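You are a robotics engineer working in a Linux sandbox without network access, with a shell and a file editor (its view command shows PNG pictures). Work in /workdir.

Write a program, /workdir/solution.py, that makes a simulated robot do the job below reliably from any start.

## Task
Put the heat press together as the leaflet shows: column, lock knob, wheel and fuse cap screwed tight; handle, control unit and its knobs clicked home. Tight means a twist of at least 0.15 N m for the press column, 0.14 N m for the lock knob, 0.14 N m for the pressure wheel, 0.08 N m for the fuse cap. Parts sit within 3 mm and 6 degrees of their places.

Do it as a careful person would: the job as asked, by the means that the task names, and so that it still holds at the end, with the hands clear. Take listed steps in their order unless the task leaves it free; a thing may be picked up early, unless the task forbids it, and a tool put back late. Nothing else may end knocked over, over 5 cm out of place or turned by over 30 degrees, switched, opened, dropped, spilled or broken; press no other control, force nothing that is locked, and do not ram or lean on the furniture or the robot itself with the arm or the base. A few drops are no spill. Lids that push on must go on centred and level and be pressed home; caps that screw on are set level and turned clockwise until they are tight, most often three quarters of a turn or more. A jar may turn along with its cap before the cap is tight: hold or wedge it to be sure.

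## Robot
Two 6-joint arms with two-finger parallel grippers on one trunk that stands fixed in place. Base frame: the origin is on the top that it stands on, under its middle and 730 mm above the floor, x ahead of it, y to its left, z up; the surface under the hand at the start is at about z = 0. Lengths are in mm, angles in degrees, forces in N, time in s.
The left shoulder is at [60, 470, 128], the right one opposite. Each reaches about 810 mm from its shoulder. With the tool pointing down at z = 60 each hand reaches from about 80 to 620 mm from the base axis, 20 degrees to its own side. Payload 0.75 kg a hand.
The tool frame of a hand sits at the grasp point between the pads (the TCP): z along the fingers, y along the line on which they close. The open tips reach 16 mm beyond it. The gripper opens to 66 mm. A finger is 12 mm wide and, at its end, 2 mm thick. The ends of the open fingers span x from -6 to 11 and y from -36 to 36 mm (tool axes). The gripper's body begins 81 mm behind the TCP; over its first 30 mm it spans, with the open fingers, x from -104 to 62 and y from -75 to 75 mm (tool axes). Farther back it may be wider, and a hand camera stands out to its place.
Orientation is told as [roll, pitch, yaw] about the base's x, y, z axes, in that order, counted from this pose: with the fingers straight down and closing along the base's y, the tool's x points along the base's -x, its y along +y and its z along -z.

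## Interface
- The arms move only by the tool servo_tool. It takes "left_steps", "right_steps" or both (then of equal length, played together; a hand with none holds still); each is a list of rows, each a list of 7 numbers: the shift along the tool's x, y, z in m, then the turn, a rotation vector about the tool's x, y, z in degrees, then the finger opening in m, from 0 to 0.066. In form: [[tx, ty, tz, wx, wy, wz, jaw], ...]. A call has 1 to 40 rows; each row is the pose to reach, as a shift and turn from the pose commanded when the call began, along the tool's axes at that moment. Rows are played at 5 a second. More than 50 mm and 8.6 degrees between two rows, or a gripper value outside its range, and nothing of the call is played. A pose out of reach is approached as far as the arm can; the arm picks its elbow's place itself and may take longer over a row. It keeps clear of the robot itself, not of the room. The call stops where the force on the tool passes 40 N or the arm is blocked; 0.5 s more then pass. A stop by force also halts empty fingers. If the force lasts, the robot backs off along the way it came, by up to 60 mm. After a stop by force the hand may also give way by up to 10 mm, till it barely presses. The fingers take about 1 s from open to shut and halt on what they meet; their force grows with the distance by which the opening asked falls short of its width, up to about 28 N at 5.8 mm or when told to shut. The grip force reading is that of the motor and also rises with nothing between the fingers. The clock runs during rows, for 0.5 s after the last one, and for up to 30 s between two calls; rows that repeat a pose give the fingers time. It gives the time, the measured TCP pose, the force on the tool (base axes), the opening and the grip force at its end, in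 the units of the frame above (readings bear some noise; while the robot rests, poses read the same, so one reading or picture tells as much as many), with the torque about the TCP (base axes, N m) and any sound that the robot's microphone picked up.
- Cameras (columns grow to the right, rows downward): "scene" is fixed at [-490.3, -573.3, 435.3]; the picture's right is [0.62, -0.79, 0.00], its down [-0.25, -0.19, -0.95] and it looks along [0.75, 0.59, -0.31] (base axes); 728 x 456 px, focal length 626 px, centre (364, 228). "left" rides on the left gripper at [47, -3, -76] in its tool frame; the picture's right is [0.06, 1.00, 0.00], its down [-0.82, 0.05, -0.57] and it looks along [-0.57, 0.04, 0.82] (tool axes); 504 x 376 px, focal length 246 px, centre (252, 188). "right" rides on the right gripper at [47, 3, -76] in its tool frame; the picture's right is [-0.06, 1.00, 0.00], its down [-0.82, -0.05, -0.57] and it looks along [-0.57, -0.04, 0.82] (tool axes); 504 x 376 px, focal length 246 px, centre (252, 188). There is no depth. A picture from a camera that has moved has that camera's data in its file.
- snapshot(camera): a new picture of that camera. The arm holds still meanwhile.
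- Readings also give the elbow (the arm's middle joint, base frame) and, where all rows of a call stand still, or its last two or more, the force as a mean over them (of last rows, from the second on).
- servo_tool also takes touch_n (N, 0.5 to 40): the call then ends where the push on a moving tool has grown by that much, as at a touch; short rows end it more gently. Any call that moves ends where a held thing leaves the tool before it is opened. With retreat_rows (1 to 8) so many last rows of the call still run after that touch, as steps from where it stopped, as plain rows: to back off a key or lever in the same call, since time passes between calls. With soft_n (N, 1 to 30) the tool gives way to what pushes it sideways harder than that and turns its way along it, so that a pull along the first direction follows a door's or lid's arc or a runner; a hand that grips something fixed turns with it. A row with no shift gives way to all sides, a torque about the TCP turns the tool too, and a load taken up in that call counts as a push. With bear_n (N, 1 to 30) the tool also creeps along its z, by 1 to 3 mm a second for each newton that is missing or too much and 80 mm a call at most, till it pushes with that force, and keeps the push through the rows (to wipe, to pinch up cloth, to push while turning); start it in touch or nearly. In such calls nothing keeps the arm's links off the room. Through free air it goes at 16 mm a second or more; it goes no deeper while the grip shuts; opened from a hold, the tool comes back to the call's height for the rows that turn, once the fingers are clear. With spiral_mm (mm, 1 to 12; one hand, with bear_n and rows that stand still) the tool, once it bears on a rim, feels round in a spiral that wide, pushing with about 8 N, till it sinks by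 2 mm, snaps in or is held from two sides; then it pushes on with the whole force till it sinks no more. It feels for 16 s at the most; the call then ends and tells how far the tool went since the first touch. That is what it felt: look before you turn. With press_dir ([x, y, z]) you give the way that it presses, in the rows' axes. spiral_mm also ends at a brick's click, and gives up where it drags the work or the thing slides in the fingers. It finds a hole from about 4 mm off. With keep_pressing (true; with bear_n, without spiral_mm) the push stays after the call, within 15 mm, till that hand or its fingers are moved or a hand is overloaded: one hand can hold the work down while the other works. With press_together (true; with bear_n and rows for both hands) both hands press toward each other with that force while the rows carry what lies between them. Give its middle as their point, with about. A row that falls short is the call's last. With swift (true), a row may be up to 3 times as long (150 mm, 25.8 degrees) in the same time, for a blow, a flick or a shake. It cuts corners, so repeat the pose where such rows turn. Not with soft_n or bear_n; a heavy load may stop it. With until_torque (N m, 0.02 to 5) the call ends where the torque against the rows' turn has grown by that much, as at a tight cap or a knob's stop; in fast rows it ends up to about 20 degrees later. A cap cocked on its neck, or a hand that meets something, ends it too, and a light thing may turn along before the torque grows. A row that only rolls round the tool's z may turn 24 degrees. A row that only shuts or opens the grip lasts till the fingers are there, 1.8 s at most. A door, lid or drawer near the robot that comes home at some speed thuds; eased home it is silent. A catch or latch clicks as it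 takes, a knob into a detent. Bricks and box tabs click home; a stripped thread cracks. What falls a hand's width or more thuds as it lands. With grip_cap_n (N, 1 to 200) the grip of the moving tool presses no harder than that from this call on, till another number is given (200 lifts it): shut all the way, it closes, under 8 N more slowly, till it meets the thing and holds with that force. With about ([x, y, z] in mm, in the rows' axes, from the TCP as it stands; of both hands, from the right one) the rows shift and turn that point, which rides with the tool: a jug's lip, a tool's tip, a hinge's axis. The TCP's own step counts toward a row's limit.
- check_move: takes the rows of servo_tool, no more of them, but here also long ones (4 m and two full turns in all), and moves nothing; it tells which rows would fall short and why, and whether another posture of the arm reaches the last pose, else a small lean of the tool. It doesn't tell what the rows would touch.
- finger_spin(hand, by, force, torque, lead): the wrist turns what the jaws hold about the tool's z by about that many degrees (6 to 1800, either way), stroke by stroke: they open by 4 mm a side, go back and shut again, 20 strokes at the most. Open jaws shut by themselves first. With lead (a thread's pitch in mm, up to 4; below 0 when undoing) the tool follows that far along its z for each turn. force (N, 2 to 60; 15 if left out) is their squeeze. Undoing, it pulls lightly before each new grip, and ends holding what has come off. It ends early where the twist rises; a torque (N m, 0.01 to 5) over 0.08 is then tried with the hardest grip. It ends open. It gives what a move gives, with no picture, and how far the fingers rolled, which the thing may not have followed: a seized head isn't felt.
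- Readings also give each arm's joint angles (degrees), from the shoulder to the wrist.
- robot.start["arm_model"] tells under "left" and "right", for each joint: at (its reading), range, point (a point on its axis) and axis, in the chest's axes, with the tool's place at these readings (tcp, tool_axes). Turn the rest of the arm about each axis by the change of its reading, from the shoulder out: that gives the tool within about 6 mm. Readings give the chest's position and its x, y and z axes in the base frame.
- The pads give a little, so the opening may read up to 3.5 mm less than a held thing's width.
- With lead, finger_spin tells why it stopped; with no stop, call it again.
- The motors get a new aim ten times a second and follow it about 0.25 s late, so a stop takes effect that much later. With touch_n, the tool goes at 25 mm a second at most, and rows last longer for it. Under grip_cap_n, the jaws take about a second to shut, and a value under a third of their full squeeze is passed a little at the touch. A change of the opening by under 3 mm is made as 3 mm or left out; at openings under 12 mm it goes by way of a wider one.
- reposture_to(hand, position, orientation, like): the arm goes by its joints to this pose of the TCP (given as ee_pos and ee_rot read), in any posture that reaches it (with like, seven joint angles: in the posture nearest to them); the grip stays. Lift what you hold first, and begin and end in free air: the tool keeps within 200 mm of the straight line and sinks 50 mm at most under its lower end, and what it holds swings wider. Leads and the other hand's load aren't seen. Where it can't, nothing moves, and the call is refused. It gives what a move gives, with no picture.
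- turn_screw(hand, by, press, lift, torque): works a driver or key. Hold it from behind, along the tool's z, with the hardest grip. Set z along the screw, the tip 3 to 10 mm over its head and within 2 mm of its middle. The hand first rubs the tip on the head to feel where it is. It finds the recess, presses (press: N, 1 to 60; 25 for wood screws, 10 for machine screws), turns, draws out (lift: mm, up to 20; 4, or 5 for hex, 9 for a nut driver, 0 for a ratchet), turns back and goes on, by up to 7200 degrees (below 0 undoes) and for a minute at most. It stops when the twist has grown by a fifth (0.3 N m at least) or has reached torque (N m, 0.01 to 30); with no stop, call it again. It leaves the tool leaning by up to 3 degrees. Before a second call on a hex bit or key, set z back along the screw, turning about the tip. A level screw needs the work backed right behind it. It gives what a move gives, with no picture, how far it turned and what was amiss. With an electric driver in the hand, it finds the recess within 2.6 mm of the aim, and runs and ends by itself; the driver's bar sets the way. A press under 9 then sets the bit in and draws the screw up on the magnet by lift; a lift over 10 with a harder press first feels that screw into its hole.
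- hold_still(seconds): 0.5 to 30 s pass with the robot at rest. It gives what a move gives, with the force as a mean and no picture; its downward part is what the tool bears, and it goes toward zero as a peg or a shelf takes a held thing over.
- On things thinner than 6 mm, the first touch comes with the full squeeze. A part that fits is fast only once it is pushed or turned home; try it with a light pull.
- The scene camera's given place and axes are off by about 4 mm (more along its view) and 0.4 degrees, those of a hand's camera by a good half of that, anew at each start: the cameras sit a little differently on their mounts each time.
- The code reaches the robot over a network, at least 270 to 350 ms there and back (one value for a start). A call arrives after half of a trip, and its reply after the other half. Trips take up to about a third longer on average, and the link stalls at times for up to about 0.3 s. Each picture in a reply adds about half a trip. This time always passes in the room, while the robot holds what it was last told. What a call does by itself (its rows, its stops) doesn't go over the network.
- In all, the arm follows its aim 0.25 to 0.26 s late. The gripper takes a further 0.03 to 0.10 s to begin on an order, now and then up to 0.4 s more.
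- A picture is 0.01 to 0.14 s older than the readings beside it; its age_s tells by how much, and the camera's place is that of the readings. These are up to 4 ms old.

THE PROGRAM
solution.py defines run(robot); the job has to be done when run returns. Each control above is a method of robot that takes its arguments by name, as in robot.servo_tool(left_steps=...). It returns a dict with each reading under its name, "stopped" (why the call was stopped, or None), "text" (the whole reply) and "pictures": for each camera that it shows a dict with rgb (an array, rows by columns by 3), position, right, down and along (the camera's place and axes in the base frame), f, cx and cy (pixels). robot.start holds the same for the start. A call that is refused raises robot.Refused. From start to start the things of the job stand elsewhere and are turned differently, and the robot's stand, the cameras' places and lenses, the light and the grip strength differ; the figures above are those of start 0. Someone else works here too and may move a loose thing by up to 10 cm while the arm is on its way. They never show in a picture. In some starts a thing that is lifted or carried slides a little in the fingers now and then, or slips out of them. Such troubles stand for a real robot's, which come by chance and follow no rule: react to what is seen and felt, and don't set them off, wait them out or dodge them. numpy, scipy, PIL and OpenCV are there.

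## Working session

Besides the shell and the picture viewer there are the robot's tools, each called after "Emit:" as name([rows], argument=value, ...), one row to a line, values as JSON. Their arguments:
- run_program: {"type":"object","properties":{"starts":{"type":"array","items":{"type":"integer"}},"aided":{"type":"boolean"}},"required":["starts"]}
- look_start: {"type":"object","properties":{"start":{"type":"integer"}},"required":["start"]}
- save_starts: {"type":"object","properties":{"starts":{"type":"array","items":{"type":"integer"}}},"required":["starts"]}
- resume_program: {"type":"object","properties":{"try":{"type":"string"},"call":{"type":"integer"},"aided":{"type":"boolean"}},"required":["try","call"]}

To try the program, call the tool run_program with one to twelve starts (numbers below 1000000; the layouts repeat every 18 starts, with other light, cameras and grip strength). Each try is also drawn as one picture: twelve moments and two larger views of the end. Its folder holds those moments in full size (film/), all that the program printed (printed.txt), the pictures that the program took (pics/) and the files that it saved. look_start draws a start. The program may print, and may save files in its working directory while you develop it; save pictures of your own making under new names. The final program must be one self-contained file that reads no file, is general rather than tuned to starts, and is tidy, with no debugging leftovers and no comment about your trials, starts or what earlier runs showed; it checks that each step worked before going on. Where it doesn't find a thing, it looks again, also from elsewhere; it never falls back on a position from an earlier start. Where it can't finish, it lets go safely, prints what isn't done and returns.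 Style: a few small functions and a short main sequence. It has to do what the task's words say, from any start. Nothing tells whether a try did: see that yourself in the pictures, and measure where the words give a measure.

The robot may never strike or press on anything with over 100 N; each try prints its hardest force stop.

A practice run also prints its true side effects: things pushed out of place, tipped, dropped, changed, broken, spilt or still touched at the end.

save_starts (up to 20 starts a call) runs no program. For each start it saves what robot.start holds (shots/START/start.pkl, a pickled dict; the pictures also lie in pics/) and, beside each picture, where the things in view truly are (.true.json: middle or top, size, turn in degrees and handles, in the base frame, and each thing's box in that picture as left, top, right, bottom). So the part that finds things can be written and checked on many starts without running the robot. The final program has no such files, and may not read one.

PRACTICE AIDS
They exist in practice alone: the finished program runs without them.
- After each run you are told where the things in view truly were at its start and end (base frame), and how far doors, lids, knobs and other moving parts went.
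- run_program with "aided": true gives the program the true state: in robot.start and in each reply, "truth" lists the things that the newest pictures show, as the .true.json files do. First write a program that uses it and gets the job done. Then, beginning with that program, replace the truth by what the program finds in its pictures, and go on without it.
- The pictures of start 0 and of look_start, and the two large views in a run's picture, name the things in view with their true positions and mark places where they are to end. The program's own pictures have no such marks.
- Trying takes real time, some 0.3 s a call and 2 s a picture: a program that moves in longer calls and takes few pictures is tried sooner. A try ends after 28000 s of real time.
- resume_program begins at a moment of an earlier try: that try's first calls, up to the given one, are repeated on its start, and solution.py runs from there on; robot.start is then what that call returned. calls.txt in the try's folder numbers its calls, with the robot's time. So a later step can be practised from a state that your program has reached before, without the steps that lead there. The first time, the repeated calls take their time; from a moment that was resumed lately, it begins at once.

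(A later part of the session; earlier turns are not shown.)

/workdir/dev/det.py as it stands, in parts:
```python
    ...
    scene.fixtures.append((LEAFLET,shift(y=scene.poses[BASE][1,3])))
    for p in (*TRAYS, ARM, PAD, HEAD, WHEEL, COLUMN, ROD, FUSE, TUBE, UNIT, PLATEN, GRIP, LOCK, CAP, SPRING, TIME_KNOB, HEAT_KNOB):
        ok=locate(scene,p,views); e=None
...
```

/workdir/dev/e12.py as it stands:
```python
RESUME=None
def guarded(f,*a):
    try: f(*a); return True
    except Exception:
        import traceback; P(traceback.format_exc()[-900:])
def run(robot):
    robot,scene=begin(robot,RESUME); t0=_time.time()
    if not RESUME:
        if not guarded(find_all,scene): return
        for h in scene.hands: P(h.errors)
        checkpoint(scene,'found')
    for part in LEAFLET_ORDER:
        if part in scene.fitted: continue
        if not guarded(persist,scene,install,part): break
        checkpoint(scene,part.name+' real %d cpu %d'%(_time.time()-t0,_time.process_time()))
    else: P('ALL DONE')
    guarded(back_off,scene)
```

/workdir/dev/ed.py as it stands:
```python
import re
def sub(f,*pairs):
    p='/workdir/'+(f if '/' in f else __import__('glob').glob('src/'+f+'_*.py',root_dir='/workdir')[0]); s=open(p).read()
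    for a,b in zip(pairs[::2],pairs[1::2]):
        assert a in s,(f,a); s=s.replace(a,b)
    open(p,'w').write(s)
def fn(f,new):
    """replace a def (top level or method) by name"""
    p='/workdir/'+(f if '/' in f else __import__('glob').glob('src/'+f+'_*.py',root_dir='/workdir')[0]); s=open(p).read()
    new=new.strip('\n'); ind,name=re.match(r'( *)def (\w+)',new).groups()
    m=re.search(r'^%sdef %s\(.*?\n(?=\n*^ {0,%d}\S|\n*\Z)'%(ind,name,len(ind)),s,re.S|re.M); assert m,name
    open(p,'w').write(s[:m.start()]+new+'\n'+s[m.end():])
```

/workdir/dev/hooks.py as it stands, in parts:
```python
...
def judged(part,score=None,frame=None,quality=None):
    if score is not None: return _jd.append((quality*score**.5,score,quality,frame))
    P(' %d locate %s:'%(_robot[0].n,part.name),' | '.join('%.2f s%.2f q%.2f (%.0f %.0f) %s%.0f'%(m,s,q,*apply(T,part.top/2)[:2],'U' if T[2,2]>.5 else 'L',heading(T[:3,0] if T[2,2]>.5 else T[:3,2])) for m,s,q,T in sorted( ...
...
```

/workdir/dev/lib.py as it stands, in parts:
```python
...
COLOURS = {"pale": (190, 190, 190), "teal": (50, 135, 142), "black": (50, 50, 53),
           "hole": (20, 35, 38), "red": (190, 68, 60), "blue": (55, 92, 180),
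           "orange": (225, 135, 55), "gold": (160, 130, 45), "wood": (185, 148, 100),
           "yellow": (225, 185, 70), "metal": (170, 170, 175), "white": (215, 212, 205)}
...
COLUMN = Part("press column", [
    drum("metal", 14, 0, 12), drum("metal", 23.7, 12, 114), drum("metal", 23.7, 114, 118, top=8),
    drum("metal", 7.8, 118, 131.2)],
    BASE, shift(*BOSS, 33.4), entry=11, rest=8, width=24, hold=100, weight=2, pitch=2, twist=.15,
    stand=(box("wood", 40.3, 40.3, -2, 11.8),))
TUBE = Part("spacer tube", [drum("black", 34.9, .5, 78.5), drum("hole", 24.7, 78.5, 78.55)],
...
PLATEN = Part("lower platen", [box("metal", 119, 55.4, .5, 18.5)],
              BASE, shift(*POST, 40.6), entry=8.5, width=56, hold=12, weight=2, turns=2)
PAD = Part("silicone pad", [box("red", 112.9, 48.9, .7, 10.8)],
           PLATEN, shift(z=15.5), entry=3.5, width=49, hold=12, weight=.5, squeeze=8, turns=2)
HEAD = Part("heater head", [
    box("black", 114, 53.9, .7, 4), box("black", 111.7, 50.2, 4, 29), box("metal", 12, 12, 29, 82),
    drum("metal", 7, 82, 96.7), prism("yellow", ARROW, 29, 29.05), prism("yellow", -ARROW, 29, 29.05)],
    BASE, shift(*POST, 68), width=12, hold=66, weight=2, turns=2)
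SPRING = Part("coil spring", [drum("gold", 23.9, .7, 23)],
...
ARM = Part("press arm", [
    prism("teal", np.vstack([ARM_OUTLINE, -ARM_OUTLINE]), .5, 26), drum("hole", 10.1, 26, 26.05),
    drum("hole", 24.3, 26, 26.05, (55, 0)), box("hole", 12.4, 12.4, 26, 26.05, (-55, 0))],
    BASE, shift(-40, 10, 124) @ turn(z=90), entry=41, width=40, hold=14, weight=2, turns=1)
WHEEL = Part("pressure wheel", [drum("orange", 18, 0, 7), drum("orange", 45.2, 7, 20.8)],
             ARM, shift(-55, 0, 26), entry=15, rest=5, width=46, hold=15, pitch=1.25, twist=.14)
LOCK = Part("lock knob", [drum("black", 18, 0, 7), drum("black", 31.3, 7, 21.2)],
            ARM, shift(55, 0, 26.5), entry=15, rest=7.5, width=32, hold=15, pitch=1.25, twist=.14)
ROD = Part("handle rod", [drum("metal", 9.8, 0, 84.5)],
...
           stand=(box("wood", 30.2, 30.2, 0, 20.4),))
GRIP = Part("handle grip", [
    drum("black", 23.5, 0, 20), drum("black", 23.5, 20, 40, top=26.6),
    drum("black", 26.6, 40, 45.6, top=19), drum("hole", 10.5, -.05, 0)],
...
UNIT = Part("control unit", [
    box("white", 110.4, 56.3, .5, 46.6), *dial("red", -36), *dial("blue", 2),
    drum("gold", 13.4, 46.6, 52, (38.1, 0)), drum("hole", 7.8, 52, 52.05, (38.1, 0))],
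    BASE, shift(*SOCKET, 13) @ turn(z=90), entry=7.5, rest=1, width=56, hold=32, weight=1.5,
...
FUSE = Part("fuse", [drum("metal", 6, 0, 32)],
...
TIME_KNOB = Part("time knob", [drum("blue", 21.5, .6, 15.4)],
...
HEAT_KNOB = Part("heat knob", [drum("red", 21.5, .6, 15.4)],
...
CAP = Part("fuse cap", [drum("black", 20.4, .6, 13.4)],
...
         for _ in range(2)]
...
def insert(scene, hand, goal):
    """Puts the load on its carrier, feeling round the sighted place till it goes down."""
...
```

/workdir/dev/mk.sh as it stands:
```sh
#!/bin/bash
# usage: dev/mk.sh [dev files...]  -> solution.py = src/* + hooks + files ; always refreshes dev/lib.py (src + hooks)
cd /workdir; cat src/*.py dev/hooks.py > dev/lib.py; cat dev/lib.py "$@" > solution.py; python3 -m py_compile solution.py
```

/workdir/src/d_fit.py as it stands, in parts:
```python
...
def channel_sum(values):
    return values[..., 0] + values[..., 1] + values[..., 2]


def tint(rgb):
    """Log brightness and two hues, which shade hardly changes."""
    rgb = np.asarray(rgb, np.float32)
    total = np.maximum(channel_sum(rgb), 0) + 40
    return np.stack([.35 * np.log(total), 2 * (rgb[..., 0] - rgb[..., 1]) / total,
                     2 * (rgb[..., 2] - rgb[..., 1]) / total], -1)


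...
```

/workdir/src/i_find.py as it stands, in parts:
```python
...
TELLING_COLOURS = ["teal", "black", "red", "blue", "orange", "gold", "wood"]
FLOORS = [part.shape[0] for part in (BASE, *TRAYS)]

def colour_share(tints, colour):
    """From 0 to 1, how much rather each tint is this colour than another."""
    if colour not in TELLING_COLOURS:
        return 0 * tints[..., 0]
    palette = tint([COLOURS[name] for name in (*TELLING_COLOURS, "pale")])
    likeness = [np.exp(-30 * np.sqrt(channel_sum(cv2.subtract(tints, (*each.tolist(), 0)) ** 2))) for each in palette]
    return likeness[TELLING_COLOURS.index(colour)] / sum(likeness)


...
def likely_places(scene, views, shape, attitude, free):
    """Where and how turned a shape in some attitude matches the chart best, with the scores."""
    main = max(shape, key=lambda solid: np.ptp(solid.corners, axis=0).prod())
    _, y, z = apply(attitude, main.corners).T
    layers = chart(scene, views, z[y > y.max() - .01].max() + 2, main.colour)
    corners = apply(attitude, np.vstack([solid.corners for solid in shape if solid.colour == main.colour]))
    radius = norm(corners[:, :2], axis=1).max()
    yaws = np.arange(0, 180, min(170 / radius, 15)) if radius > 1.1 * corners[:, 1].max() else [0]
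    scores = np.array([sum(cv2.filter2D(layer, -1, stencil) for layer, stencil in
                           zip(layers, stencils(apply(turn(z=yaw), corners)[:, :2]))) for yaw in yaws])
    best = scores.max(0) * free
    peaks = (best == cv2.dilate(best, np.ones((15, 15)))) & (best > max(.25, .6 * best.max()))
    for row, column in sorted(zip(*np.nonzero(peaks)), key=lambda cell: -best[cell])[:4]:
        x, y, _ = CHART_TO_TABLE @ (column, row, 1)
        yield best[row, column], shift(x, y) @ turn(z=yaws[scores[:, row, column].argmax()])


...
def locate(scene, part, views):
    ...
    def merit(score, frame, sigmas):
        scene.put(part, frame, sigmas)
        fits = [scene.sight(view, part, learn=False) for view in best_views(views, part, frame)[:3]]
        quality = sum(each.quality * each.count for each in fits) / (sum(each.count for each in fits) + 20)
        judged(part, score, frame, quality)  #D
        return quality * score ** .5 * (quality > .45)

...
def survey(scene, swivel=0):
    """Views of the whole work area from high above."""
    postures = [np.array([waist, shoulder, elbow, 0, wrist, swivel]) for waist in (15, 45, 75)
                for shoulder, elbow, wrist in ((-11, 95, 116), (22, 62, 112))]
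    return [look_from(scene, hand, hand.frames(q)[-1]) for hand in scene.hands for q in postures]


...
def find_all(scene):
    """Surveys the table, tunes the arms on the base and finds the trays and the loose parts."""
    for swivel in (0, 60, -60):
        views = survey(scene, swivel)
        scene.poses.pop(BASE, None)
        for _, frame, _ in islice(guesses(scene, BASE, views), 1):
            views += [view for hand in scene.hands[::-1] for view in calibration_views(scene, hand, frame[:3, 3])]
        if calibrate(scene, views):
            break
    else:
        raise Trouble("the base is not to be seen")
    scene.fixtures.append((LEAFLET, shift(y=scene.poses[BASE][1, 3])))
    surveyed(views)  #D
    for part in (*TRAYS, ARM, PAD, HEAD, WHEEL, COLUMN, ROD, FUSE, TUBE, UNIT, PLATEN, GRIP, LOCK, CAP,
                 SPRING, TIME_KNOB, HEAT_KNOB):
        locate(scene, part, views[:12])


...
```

```bash
cd /workdir && python3 - <<'E'
import sys; sys.path.insert(0,'dev')
from ed import *
sub('i','''    palette = tint([COLOURS[name] for name in (*TELLING_COLOURS, "pale")])
    likeness = [np.exp(-30 * np.sqrt(channel_sum(cv2.subtract(tints, (*each.tolist(), 0)) ** 2))) for each in palette]
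''','''    light, red, blue = cv2.split(tints)
    likeness = [np.exp(-30 * np.sqrt((light - a) ** 2 + (red - b) ** 2 + (blue - c) ** 2))
                for a, b, c in tint([COLOURS[name] for name in (*TELLING_COLOURS, "pale")])]
''','min(170 / radius, 15)','np.clip(220 // radius, 2, 15)','quality * score ** .5 *','quality * score *',
'''(*TRAYS, ARM, PAD, HEAD, WHEEL, COLUMN, ROD, FUSE, TUBE, UNIT, PLATEN, GRIP, LOCK, CAP,
                 SPRING, TIME_KNOB, HEAT_KNOB):''','SEARCH_ORDER:',
'FLOORS = ','''SEARCH_ORDER = [*TRAYS, ARM, PAD, HEAD, WHEEL, COLUMN, ROD, FUSE, TUBE, UNIT, PLATEN, TIME_KNOB, HEAT_KNOB,
                SPRING, GRIP, LOCK, CAP]       # what is found is no longer mistaken for a later one
FLOORS = ''')
sub('dev/hooks.py','quality*score**.5','quality*score')
sub('dev/det.py','(*TRAYS, ARM, PAD, HEAD, WHEEL, COLUMN, ROD, FUSE, TUBE, UNIT, PLATEN, GRIP, LOCK, CAP, SPRING, TIME_KNOB, HEAT_KNOB)','SEARCH_ORDER')
E
cat > dev/sum.sh <<'E'
#!/bin/bash
cd /workdir; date
for d in runs/$1*; do echo "--- $d: $(grep -c CHECKPOINT $d/out.txt) ck, $(grep CHECKPOINT $d/out.txt | tail -1 | cut -c15-)"; grep -E "^(!!|ALL|[A-Za-z<].*(Error|Trouble))|stopped|REFUSED|travel risk|heard: [^s]" $d/out.txt | sed 's/(the readings are.*//; s/the force on the tool passed its limit/force/' | cut -c1-130 | head -${2:-8}; done
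E
chmod +x dev/sum.sh; dev/mk.sh dev/e12.py; python3 dev/det.py 030_start0 030_start8 2>&1 | cut -c1-190
```

```text
030_start0 rough 0.91 [-3. 14.] cal True 12 gauge [-0.34  3.57  0.09  0.02  0.01 -0.32] 8s
   54s
030_start8 rough 0.86 [16.  2.] cal True 12 gauge [ 0.15  3.16  0.13  0.   -0.    0.44] 11s
   56s
```

Emit:
run_program(starts=[1,2,14,17], aided=true)

```text
start 1: the program ran to its end; ended at 2085 s after 891 calls; force stops 0; side effects: none; picture: runs/031_start1/film.png
truly, at the start (base frame, mm): heat press base middle [341.0, 156.0, 25.0], turned 171.0 degrees; lower platen middle [232.0, 492.0, 15.0], turned -90.0 degrees; silicone pad middle [315.0, 492.0, 11.0], turned -90.0 degrees; heater head middle [400.0, 492.0, 54.0], turned -90.0 degrees; coil spring middle [273.0, 333.0, 18.0], turned -172.0 degrees; spacer tube middle [224.0, 369.0, 45.0], turned 98.0 degrees; press arm middle [475.0, 467.0, 18.0], turned 0.0 degrees; fuse middle [385.0, -235.0, 21.0], turned -90.0 degrees; press column middle [465.0, 348.0, 73.0], turned -90.0 degrees; lock knob middle [232.0, -220.0, 17.0], turned 75.0 degrees; pressure wheel middle [110.0, -244.0, 12.0], turned -7.0 degrees; handle rod middle [460.0, -235.0, 48.0], turned -90.0 degrees; handle grip middle [83.0, -60.0, 13.0], turned -151.0 degrees; control unit middle [405.0, -75.0, 34.0], turned -114.0 degrees; heat knob middle [290.0, -72.0, 13.0], turned 104.0 degrees; fuse cap middle [421.0, -257.0, 12.0], turned -13.0 degrees
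truly, at the end (base frame, mm): heat press base middle [341.0, 156.0, 25.0], turned 171.0 degrees; lower platen middle [388.0, 194.0, 50.0], turned 172.0 degrees; silicone pad middle [387.0, 194.0, 62.0], turned 172.0 degrees; heater head middle [388.0, 193.0, 117.0], turned 170.0 degrees; coil spring middle [389.0, 194.0, 111.0], turned -104.0 degrees; spacer tube middle [370.0, 85.0, 85.0], turned 74.0 degrees; press arm middle [379.0, 139.0, 137.0], turned 171.0 degrees; fuse middle [385.0, -235.0, 21.0], turned -90.0 degrees; press column middle [370.0, 85.0, 99.0], turned -130.0 degrees; lock knob middle [370.0, 85.0, 162.0], turned -87.0 degrees; pressure wheel middle [388.0, 193.0, 162.0], turned 42.0 degrees; handle rod middle [379.0, 139.0, 175.0], turned -153.0 degrees; handle grip middle [83.0, -60.0, 13.0], turned -151.0 degrees; control unit middle [405.0, -75.0, 34.0], turned -114.0 degrees; heat knob middle [290.0, -72.0, 13.0], turned 104.0 degrees; time knob middle [436.0, -154.0, 13.0], turned -68.0 degrees

start 2: the program ran to its end; ended at 3617 s after 1798 calls; force stops 0; side effects: none; picture: runs/031_start2/film.png
truly, at the start (base frame, mm): heat press base middle [315.0, 45.0, 25.0], turned 18.0 degrees; lower platen middle [232.0, 392.0, 15.0], turned -90.0 degrees; silicone pad middle [315.0, 392.0, 11.0], turned -90.0 degrees; heater head middle [400.0, 392.0, 54.0], turned -90.0 degrees; coil spring middle [327.0, 255.0, 18.0], turned 46.0 degrees; spacer tube middle [147.0, 320.0, 40.0], turned -4.0 degrees; press arm middle [475.0, 367.0, 18.0], turned 0.0 degrees; press column middle [465.0, 248.0, 73.0], turned -90.0 degrees; lock knob middle [212.0, -136.0, 17.0], turned -63.0 degrees; pressure wheel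 middle [129.0, -199.0, 12.0], turned -149.0 degrees; handle rod middle [460.0, -335.0, 48.0], turned -90.0 degrees; handle grip middle [276.0, -322.0, 18.0], turned -78.0 degrees; control unit middle [425.0, -175.0, 34.0], turned -90.0 degrees; heat knob middle [315.0, -170.0, 13.0], turned -90.0 degrees; time knob middle [431.0, -278.0, 13.0], turned -159.0 degrees; control tray middle [350.0, -250.0, 13.0], turned -90.0 degrees
truly, at the end (base frame, mm): heat press base middle [315.0, 44.0, 25.0], turned 18.0 degrees; lower platen middle [291.0, -11.0, 50.0], turned 17.0 degrees; silicone pad middle [291.0, -11.0, 62.0], turned 17.0 degrees; heater head middle [289.0, -16.0, 117.0], turned -165.0 degrees; coil spring middle [289.0, -16.0, 111.0], turned 19.0 degrees; spacer tube middle [257.0, 94.0, 85.0], turned -1.0 degrees; press arm middle [485.0, 360.0, 18.0], turned -6.0 degrees; fuse middle [385.0, -335.0, 21.0], turned -90.0 degrees; press column middle [257.0, 94.0, 99.0], turned -116.0 degrees; lock knob middle [212.0, -136.0, 17.0], turned -63.0 degrees; pressure wheel middle [129.0, -199.0, 12.0], turned -149.0 degrees; handle rod middle [460.0, -335.0, 48.0], turned -90.0 degrees; handle grip middle [276.0, -322.0, 18.0], turned -78.0 degrees; control unit middle [425.0, -175.0, 34.0], turned -90.0 degrees; heat knob middle [315.0, -170.0, 13.0], turned -90.0 degrees; time knob middle [431.0, -278.0, 13.0], turned -159.0 degrees

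start 14: the program ran to its end; ended at 2306 s after 1008 calls; force stops 3, the hardest at 40 N; side effects: none; picture: runs/031_start14/film.png
truly, at the start (base frame, mm): heat press base middle [327.0, 22.0, 25.0], turned 3.0 degrees; lower platen middle [232.0, 392.0, 15.0], turned -90.0 degrees; silicone pad middle [317.0, 381.0, 11.0], turned 96.0 degrees; heater head middle [400.0, 392.0, 54.0], turned -90.0 degrees; coil spring middle [261.0, 227.0, 18.0], turned -74.0 degrees; spacer tube middle [173.0, 203.0, 40.0], turned 45.0 degrees; press arm middle [475.0, 367.0, 18.0], turned 0.0 degrees; fuse middle [385.0, -335.0, 21.0], turned -90.0 degrees; press column middle [465.0, 248.0, 73.0], turned -90.0 degrees; pressure wheel middle [245.0, -251.0, 17.0], turned 89.0 degrees; handle rod middle [460.0, -335.0, 48.0], turned -90.0 degrees; handle grip middle [47.0, -214.0, 13.0], turned -14.0 degrees; control unit middle [425.0, -175.0, 34.0], turned -90.0 degrees; heat knob middle [305.0, -137.0, 13.0], turned 96.0 degrees; time knob middle [458.0, -419.0, 8.0], turned -126.0 degrees; control tray middle [350.0, -250.0, 13.0], turned -90.0 degrees
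truly, at the end (base frame, mm): heat press base middle [327.0, 22.0, 25.0], turned 3.0 degrees; lower platen middle [290.0, -25.0, 50.0], turned 4.0 degrees; silicone pad middle [290.0, -25.0, 62.0], turned -176.0 degrees; heater head middle [180.0, 51.0, 113.0], turned 107.0 degrees; coil spring middle [179.0, 51.0, 107.0], turned -120.0 degrees; spacer tube middle [284.0, 85.0, 85.0], turned 46.0 degrees; press arm middle [231.0, 68.0, 136.0], turned -72.0 degrees; fuse middle [385.0, -335.0, 21.0], turned -90.0 degrees; lock knob middle [284.0, 85.0, 162.0], turned -12.0 degrees; pressure wheel middle [178.0, 52.0, 158.0], turned 24.0 degrees; handle rod middle [230.0, 69.0, 173.0], turned -117.0 degrees; handle grip middle [227.0, 69.0, 219.0], turned 167.0 degrees; control unit middle [437.0, -172.0, 34.0], turned -90.0 degrees; time knob middle [458.0, -419.0, 8.0], turned -126.0 degrees; fuse cap middle [200.0, -413.0, 7.0], turned 133.0 degrees; platen tray middle [350.0, 340.0, 10.0], turned -90.0 degrees

start 17: the program ran to its end; ended at 4012 s after 1864 calls; force stops 1, the hardest at 40 N; side effects: none; picture: runs/031_start17/film.png
truly, at the start (base frame, mm): heat press base middle [362.0, 66.0, 25.0], turned 9.0 degrees; lower platen middle [232.0, 392.0, 15.0], turned -90.0 degrees; silicone pad middle [315.0, 392.0, 11.0], turned -90.0 degrees; heater head middle [392.0, 345.0, 54.0], turned -102.0 degrees; coil spring middle [122.0, 227.0, 13.0], turned 11.0 degrees; spacer tube middle [94.0, 321.0, 40.0], turned -161.0 degrees; press arm middle [475.0, 367.0, 18.0], turned 0.0 degrees; fuse middle [385.0, -335.0, 21.0], turned -90.0 degrees; press column middle [465.0, 248.0, 73.0], turned -90.0 degrees; lock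 knob middle [176.0, -169.0, 14.0], turned -152.0 degrees; pressure wheel middle [162.0, -293.0, 12.0], turned 136.0 degrees; handle rod middle [460.0, -335.0, 48.0], turned -90.0 degrees; handle grip middle [245.0, -299.0, 18.0], turned -11.0 degrees; control unit middle [425.0, -175.0, 34.0], turned -90.0 degrees; heat knob middle [341.0, -148.0, 13.0], turned 99.0 degrees; time knob middle [415.0, -317.0, 13.0], turned 58.0 degrees
truly, at the end (base frame, mm): heat press base middle [362.0, 67.0, 25.0], turned 9.0 degrees; lower platen middle [330.0, 16.0, 50.0], turned 9.0 degrees; heater head middle [329.0, 16.0, 117.0], turned -172.0 degrees; spacer tube middle [313.0, 125.0, 85.0], turned -138.0 degrees; press arm middle [321.0, 70.0, 137.0], turned 8.0 degrees; lock knob middle [313.0, 125.0, 162.0], turned 76.0 degrees; pressure wheel middle [329.0, 16.0, 162.0], turned -168.0 degrees; handle grip middle [321.0, 70.0, 220.0], turned -87.0 degrees; control unit middle [441.0, 69.0, 42.0], turned 9.0 degrees; heat knob middle [340.0, -148.0, 13.0], turned 99.0 degrees; time knob middle [414.0, -317.0, 13.0], turned 58.0 degrees; fuse cap middle [310.0, -289.0, 12.0], turned 1.0 degrees; platen tray middle [350.0, 340.0, 10.0], turned -90.0 degrees; control tray middle [349.0, -250.0, 13.0], turned -90.0 degrees
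```

```bash
cd /workdir && dev/sum.sh 031
```

```text
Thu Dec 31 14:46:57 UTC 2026
--- runs/031_start1: 11 ck, handle rod real 1950 cpu 114 call 845
   [848 servo_tool t=1963.4] the right upper arm leant on something, up to 48 N / hardest press of base, trunk or arm so far: 48 N
!!!!! TROUBLE 849 the right hand was stopped on its way
   [858 servo_tool t=1994.1] the right upper arm leant on something, up to 45 N / hardest press of base, trunk or arm so far: 48 N
!!!!! TROUBLE 859 the right hand was stopped on its way
   [869 servo_tool t=2026.4] the right upper arm leant on something, up to 47 N / hardest press of base, trunk or arm so far: 48 N
!!!!! TROUBLE 870 the right hand was stopped on its way
   [879 servo_tool t=2056.9] the right upper arm leant on something, up to 46 N / hardest press of base, trunk or arm so far: 48 N
!!!!! TROUBLE 880 the right hand was stopped on its way
--- runs/031_start14: 12 ck, handle grip real 1785 cpu 131 call 869
!!!!! TROUBLE 276 the silicone pad is not where it was
   [331 servo_tool t=769.0] stopped in row 6 (left hand): the held thing left the tool; the commanded pose is now the measured one
!!!!! TROUBLE 332 the left hand was stopped on its way
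   [886 servo_tool t=2031.3] stopped in row 22 (right hand): force at 40 N 
!!!!! TROUBLE 887 the right hand was stopped on its way
   [920 servo_tool t=2108.6] stopped in row 22 (right hand): the arm was blocked; the commanded pose is now the measured one
!!!!! TROUBLE 921 the right hand was stopped on its way
   [953 servo_tool t=2184.5] stopped in row 21 (right hand): force at 40 N 
--- runs/031_start17: 13 ck, control unit real 3229 cpu 165 call 1502
!!!!! TROUBLE 560 the coil spring does not go into its place
!!!!! TROUBLE 1065 the lock knob is not where it was
!!!!! TROUBLE 1429 the control unit is not where it was
   travel risk (np.float64(11271.34625), (4, 38))
!!!!! TROUBLE 1535 the fuse is not where it was
   [1644 servo_tool t=3553.6] stopped in row 4 (left hand): force at 40 N 
!!!!! TROUBLE 1655 the fuse does not sit in its place
!!!!! TROUBLE 1768 the fuse is not to be seen
--- runs/031_start2: 7 ck, coil spring real 1073 cpu 92 call 559
!!!!! TROUBLE 845 the press arm does not go into its place
   travel risk (np.float64(356.96999999999997), (9, 4))
!!!!! TROUBLE 1156 the press arm does not go into its place
!!!!! TROUBLE 1444 the press arm does not go into its place
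!!!!! TROUBLE 1776 the press arm does not go into its place
   travel risk (np.float64(2053.02), (9, 4))
<run_path>.Trouble: the press arm does not go into its place
```

```bash
cd /workdir; wc -l src/*.py; ls dev; ls runs | tail -12
```

```text
  124 src/a_geom.py
   62 src/b_shape.py
  104 src/c_parts.py
  209 src/d_fit.py
  205 src/e_hand.py
  111 src/f_scene.py
  217 src/g_plan.py
  197 src/h_work.py
  219 src/i_find.py
   78 src/j_main.py
 1526 total
G.pkl
aid.py
an.py
an2.py
an3.py
basefit.py
bundle.py
det.py
det0.py
dimfit.py
e1.py
e10.py
e11.py
e12.py
e2.py
e3.py
e4.py
e5.py
e6.py
e7.py
e8.py
e9.py
ed.py
ex.py
fingerfit.py
hooks.py
kin.py
lib.py
lib_old.py
mk.sh
models.py
mont.py
plantab.py
plays.py
plot.py
pnp.pkl
pnp.py
rect.py
show.py
sum.sh
truth.py
vis.py
026_start6
027_start6
028_start2
028_start6
029_start2
030_start0
030_start4
030_start8
031_start1
031_start14
031_start17
031_start2
```

```bash
cd /workdir; cat src/a_geom.py src/b_shape.py src/c_parts.py
```

```text
"""Puts the heat press together in the order of its leaflet.

Lengths are in mm and angles in degrees; a pose is a 4 x 4 matrix. Every part is found in the
hand cameras' pictures by fitting its outline, and the same fits correct the arms' readings.
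"""
from dataclasses import dataclass, field
from itertools import groupby, islice, product

import cv2
import numpy as np
from scipy.spatial.transform import Rotation

# ---------------------------------------------------------------- poses

RAD = np.pi / 180
UP = np.array([0., 0., 1.])
norm = np.linalg.norm


def rotation(vector):
    return cv2.Rodrigues(np.asarray(vector, float) * RAD)[0]


def rotation_vector(matrix):
    return Rotation.from_matrix(matrix[:3, :3]).as_rotvec(degrees=True)


def pose(place=(0, 0, 0), axes=np.eye(3)):
    result = np.eye(4)
    result[:3, :3], result[:3, 3] = axes, place
    return result


def shift(x=0., y=0., z=0.):
    return pose((x, y, z))


def turn(x=0., y=0., z=0.):
    return pose(axes=rotation((x, y, z)))


def inverse(frame):
    return pose(-frame[:3, :3].T @ frame[:3, 3], frame[:3, :3].T)


def apply(frame, points):
    return np.asarray(points) @ frame[:3, :3].T + frame[:3, 3]


def from_twist(twist):
    return pose(twist[:3], rotation(twist[3:]))


def to_twist(frame):
    return np.r_[frame[:3, 3], rotation_vector(frame)]


def unit(vectors):
    return vectors / (norm(vectors, axis=-1, keepdims=True) + 1e-12)


def heading(vector):
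    return np.arctan2(vector[1], vector[0]) / RAD


def angle_between(a, b):
    return np.arccos(np.clip(unit(a) @ unit(b), -1, 1)) / RAD


def spread(sigmas, frame=np.eye(4)):
    """Covariance of a twist of the frame, from deviations along and about the outer axes."""
    axes = np.kron(np.eye(2), frame[:3, :3])
    return axes.T @ np.diag(np.square(sigmas, dtype=float)) @ axes


# ---------------------------------------------------------------- kinematics

UPPER_ARM, UPPER_ARM_BEND, FOREARM, WRIST_TO_TCP = 305.85, 11.23, 300., 199.8
# The joints are kept off their stops, the straight elbow and the straight wrist.
JOINT_RANGE = np.array([[-170, -100, 20, -120, 8, -173], [170, 68, 176, 120, 125, 173]])
SIGN = {"left": -1, "right": 1}
SHOULDER = {side: np.array([60., -470. * sign, 128.]) for side, sign in SIGN.items()}
TOOL_DOWN = turn(y=180)


def joint_frames(side, q):
    """The frames behind the six joints, and the tool's."""
    sign = SIGN[side]
    waist = pose(SHOULDER[side]) @ turn(z=sign * q[0])
    upper = waist @ turn(y=q[1] + UPPER_ARM_BEND)
    fore = upper @ shift(z=UPPER_ARM) @ turn(y=q[2] - UPPER_ARM_BEND)
    roll = fore @ shift(z=FOREARM) @ turn(z=sign * q[3])
    pitch = roll @ turn(y=q[4])
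    spin = pitch @ turn(z=sign * q[5])
    return np.array([waist, upper, fore, roll, pitch, spin, spin @ shift(z=WRIST_TO_TCP)])


def joint_angles(side, tool):
    """The elbow-up posture for a tool pose; the elbow comes out straight if it is too far."""
    wrist = tool[:3, 3] - WRIST_TO_TCP * tool[:3, 2] - SHOULDER[side]
    span = norm(wrist)
    lean = np.arctan2(np.hypot(*wrist[:2]), wrist[2]) / RAD
    lift, drop = (np.arccos(min((a * a + span * span - b * b) / (2 * a * span), 1)) / RAD
                  for a, b in ((UPPER_ARM, FOREARM), (FOREARM, UPPER_ARM)))
    m = (rotation(UP * heading(wrist)) @ rotation((0, lean + drop, 0))).T @ tool[:3, :3]
    sign = SIGN[side]
    return np.array([sign * heading(wrist), lean - lift - UPPER_ARM_BEND,
                     lift + drop + UPPER_ARM_BEND, sign * heading(m[:, 2]),
                     np.arccos(min(m[2, 2], 1)) / RAD, sign * heading((-m[2, 0], m[2, 1]))])


def within_range(q, margin=0):
    return bool(np.all(q > JOINT_RANGE[0] + margin) and np.all(q < JOINT_RANGE[1] - margin))


def comfortable(q):
    return within_range(q, np.array([7, 5, 15, 7, 7, 7]))


def read_pose(reply, side):
    axes = Rotation.from_euler("xyz", reply[side + "_ee_rot"], degrees=True).as_matrix()
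    return pose(reply[side + "_ee_pos"], axes) @ TOOL_DOWN


# ---------------------------------------------------------------- shapes

COLOURS = {"pale": (190, 190, 190), "teal": (50, 135, 142), "black": (50, 50, 53),
           "hole": (20, 35, 38), "red": (190, 68, 60), "blue": (55, 92, 180),
           "orange": (225, 135, 55), "gold": (160, 130, 45), "wood": (185, 148, 100),
           "yellow": (225, 185, 70), "metal": (170, 170, 175), "white": (215, 212, 205)}
CIRCLE = 1.005 * np.array([(np.cos(a), np.sin(a)) for a in np.arange(24) * np.pi / 12]) / 2
SQUARE = np.array([(1, 1), (-1, 1), (-1, -1), (1, -1)]) / 2


@dataclass(eq=False)
class Solid:
    """A convex solid between a lower and an upper outline."""
    colour: str
    lower: np.ndarray
    upper: np.ndarray

    def __post_init__(self):
        lower, upper, count = self.lower, self.upper, len(self.lower)
        next_lower, next_upper = np.roll(lower, -1, 0), np.roll(upper, -1, 0)
        sides = unit(np.cross(next_lower - lower, upper - lower))
        self.normals = np.vstack([sides, UP, -UP])
        self.offsets = np.r_[(sides * lower).sum(1), upper[0, 2], -lower[0, 2]]
        self.corners = np.vstack([lower, upper])
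        self.centre = self.corners.mean(0)
        self.radius = norm(self.corners - self.centre, axis=1).max()
        up, sharp = np.tile(UP, (count, 1)), np.ones(count)
        # An edge is its two ends, the normals of its two faces and whether it is a crease.
        self.edges = np.c_[upper, next_upper, sides, up, sharp]
        if upper[0, 2] - lower[0, 2] > .5:
            self.edges = np.vstack([
                self.edges, np.c_[lower, next_lower, sides, -up, sharp],
                np.c_[lower, upper, sides, np.roll(sides, 1, 0), sharp * (count == 4)]])


def prism(colour, outline, z0, z1, at=(0, 0), top=None):
    rings = (outline, z0), (outline if top is None else top, z1)
    return Solid(colour, *(np.c_[np.add(ring, at), np.full(len(ring), z)] for ring, z in rings))


def box(colour, length, width, z0, z1, at=(0, 0)):
    return prism(colour, SQUARE * (length, width), z0, z1, at)


def drum(colour, diameter, z0, z1, at=(0, 0), top=None):
    return prism(colour, CIRCLE * diameter, z0, z1, at, CIRCLE * (top or diameter))


def rim(colour, length, width, wall, z0, z1, at=(0, 0)):
    x, y = at
    return [solid for k in (-.5, .5) for solid in (
        box(colour, wall, width, z0, z1, (x + k * (length - wall), y)),
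        box(colour, length, wall, z0, z1, (x, y + k * (width - wall))))]


def finger(side, opening):
    def outline(x0, x1, y0, y1):
        return (np.array([(x1, y1), (x0, y1), (x0, y0), (x1, y0)]) * (1, side))[::side]
    return prism("black", outline(-14.4, 17.4, 3.87, 19.2), -25, 14.25, (0, side * opening / 2),
                 top=outline(-.3, 9.7, -.06, 1.46))


# ---------------------------------------------------------------- the kit

@dataclass(eq=False)
class Part:
    """A part stands on z = 0 of its own frame and is gripped across its y."""
    name: str
    shape: list
    carrier: "Part" = None      # the part that gives it its place
    seat: np.ndarray = None     # that place, in the carrier's frame
    entry: float = 0.           # how far above the seat it meets the carrier
    rest: float = 0.            # how far above the seat it is first let go
    width: float = 0.           # between the fingers
    hold: float = 0.            # height of the grip
    weight: float = 0.          # N
    squeeze: float = 200.       # N that the grip may have
    turns: int = 24             # in how many ways round its z it looks the same
    reversible: bool = False    # whether it is the same end for end
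    pitch: float = 0.           # of its thread
    twist: float = 0.           # N m that make it tight
    pressed: bool = False
    stand: tuple = ()           # the wooden block that it comes in

    def __post_init__(self):
        self.corners = np.vstack([solid.corners for solid in self.shape])
        self.size = np.ptp(self.corners, axis=0)
        self.top = UP * self.corners[:, 2].max()
        self.opening = min(self.width + 10, 66)
        self.spins = [turn(z=360 * k / self.turns) for k in range(self.turns)]
        self.spins += [pose(self.top) @ turn(y=180) @ spin for spin in self.spins if self.reversible]


def dial(colour, x):
    return [drum(colour, 30.9, 46.6, 46.65, (x, 0)), drum("white", 25.1, 46.6, 46.7, (x, 0)),
            drum("metal", 5.9, 46.6, 56.5, (x, 0))]


ARM_OUTLINE = np.array([(75, 14.2), (66, 20), (-66, 20), (-75, 14.2)])
ARROW = np.array([(46.7, 0), (32.4, 8.2), (32.4, -8.2)])
BOSS, POST, SOCKET = (-40, 65), (-40, -45), (78.6, -10)

BASE = Part("base", [
    box("teal", 239.1, 209.2, 6.5, 12.4), drum("teal", 41.8, 12.4, 44.4, BOSS),
    drum("hole", 14.7, 44.4, 44.45, BOSS), box("teal", 69.2, 39.3, 12.4, 42.5, POST),
    box("metal", 49, 22.4, 42.5, 48.2, POST), *rim("black", 63.2, 117.5, 3, 12.4, 20, SOCKET)],
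    turns=1)
COLUMN = Part("press column", [
    drum("metal", 14, 0, 12), drum("metal", 23.7, 12, 114), drum("metal", 23.7, 114, 118, top=8),
    drum("metal", 7.8, 118, 131.2)],
    BASE, shift(*BOSS, 33.4), entry=11, rest=8, width=24, hold=100, weight=2, pitch=2, twist=.15,
    stand=(box("wood", 40.3, 40.3, -2, 11.8),))
TUBE = Part("spacer tube", [drum("black", 34.9, .5, 78.5), drum("hole", 24.7, 78.5, 78.55)],
            COLUMN, shift(z=11.6), entry=119, width=35, hold=62, weight=.7, reversible=True)
PLATEN = Part("lower platen", [box("metal", 119, 55.4, .5, 18.5)],
              BASE, shift(*POST, 40.6), entry=8.5, width=56, hold=12, weight=2, turns=2)
PAD = Part("silicone pad", [box("red", 112.9, 48.9, .7, 10.8)],
           PLATEN, shift(z=15.5), entry=3.5, width=49, hold=12, weight=.5, squeeze=8, turns=2)
HEAD = Part("heater head", [
    box("black", 114, 53.9, .7, 4), box("black", 111.7, 50.2, 4, 29), box("metal", 12, 12, 29, 82),
    drum("metal", 7, 82, 96.7), prism("yellow", ARROW, 29, 29.05), prism("yellow", -ARROW, 29, 29.05)],
    BASE, shift(*POST, 68), width=12, hold=66, weight=2, turns=2)
SPRING = Part("coil spring", [drum("gold", 23.9, .7, 23)],
              HEAD, shift(z=30), entry=67, width=24, hold=14, reversible=True)
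ARM = Part("press arm", [
    prism("teal", np.vstack([ARM_OUTLINE, -ARM_OUTLINE]), .5, 26), drum("hole", 10.1, 26, 26.05),
    drum("hole", 24.3, 26, 26.05, (55, 0)), box("hole", 12.4, 12.4, 26, 26.05, (-55, 0))],
    BASE, shift(-40, 10, 124) @ turn(z=90), entry=41, width=40, hold=14, weight=2, turns=1)
WHEEL = Part("pressure wheel", [drum("orange", 18, 0, 7), drum("orange", 45.2, 7, 20.8)],
             ARM, shift(-55, 0, 26), entry=15, rest=5, width=46, hold=15, pitch=1.25, twist=.14)
LOCK = Part("lock knob", [drum("black", 18, 0, 7), drum("black", 31.3, 7, 21.2)],
            ARM, shift(55, 0, 26.5), entry=15, rest=7.5, width=32, hold=15, pitch=1.25, twist=.14)
ROD = Part("handle rod", [drum("metal", 9.8, 0, 84.5)],
           ARM, shift(z=8), entry=18, rest=1, width=10, hold=66, pressed=True, reversible=True,
           stand=(box("wood", 30.2, 30.2, 0, 20.4),))
GRIP = Part("handle grip", [
    drum("black", 23.5, 0, 20), drum("black", 23.5, 20, 40, top=26.6),
    drum("black", 26.6, 40, 45.6, top=19), drum("hole", 10.5, -.05, 0)],
    ROD, shift(z=65), entry=20, rest=1, width=24, hold=17, pressed=True)
UNIT = Part("control unit", [
    box("white", 110.4, 56.3, .5, 46.6), *dial("red", -36), *dial("blue", 2),
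    drum("gold", 13.4, 46.6, 52, (38.1, 0)), drum("hole", 7.8, 52, 52.05, (38.1, 0))],
    BASE, shift(*SOCKET, 13) @ turn(z=90), entry=7.5, rest=1, width=56, hold=32, weight=1.5,
    turns=1, pressed=True)
FUSE = Part("fuse", [drum("metal", 6, 0, 32)],
            UNIT, shift(38.1, 0, 22), entry=30, rest=24.5, width=6, hold=28, pressed=True,
            reversible=True, stand=(box("wood", 24.2, 24.2, 0, 12.4),))
TIME_KNOB = Part("time knob", [drum("blue", 21.5, .6, 15.4)],
                 UNIT, shift(2, 0, 47), entry=10, rest=1, width=22, hold=11, pressed=True)
HEAT_KNOB = Part("heat knob", [drum("red", 21.5, .6, 15.4)],
                 UNIT, shift(-36, 0, 47), entry=10, rest=1, width=22, hold=11, pressed=True)
CAP = Part("fuse cap", [drum("black", 20.4, .6, 13.4)],
           UNIT, shift(38.1, 0, 47), entry=8, rest=2, width=21, hold=10.5, pitch=1.25, twist=.08)
LEAFLET_ORDER = [COLUMN, TUBE, PLATEN, PAD, HEAD, SPRING, ARM, WHEEL, LOCK, ROD, GRIP, UNIT, FUSE,
                 TIME_KNOB, HEAT_KNOB, CAP]
TRAYS = [Part("tray", [box("pale", 320, 260, 0, 5), *rim("white", 320, 260, 4, 5, 22)], turns=2)
         for _ in range(2)]
PARTS = [BASE, *LEAFLET_ORDER, *TRAYS]

# What the hands keep away from: the wall and the robot's own feet, and the leaflet behind the base.
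ROOM = [box("pale", 1200, 100, 0, 900, (300, -675)), drum("black", 110, 0, 700)] + [
    drum("black", diameter, 0, height, at[:2])
    for at in SHOULDER.values() for diameter, height in ((220, 30), (130, 150))]
LEAFLET = [box("pale", 24, 500, 0, 34 * (k + 1), (531 + 24 * k, 0)) for k in range(8)]
```

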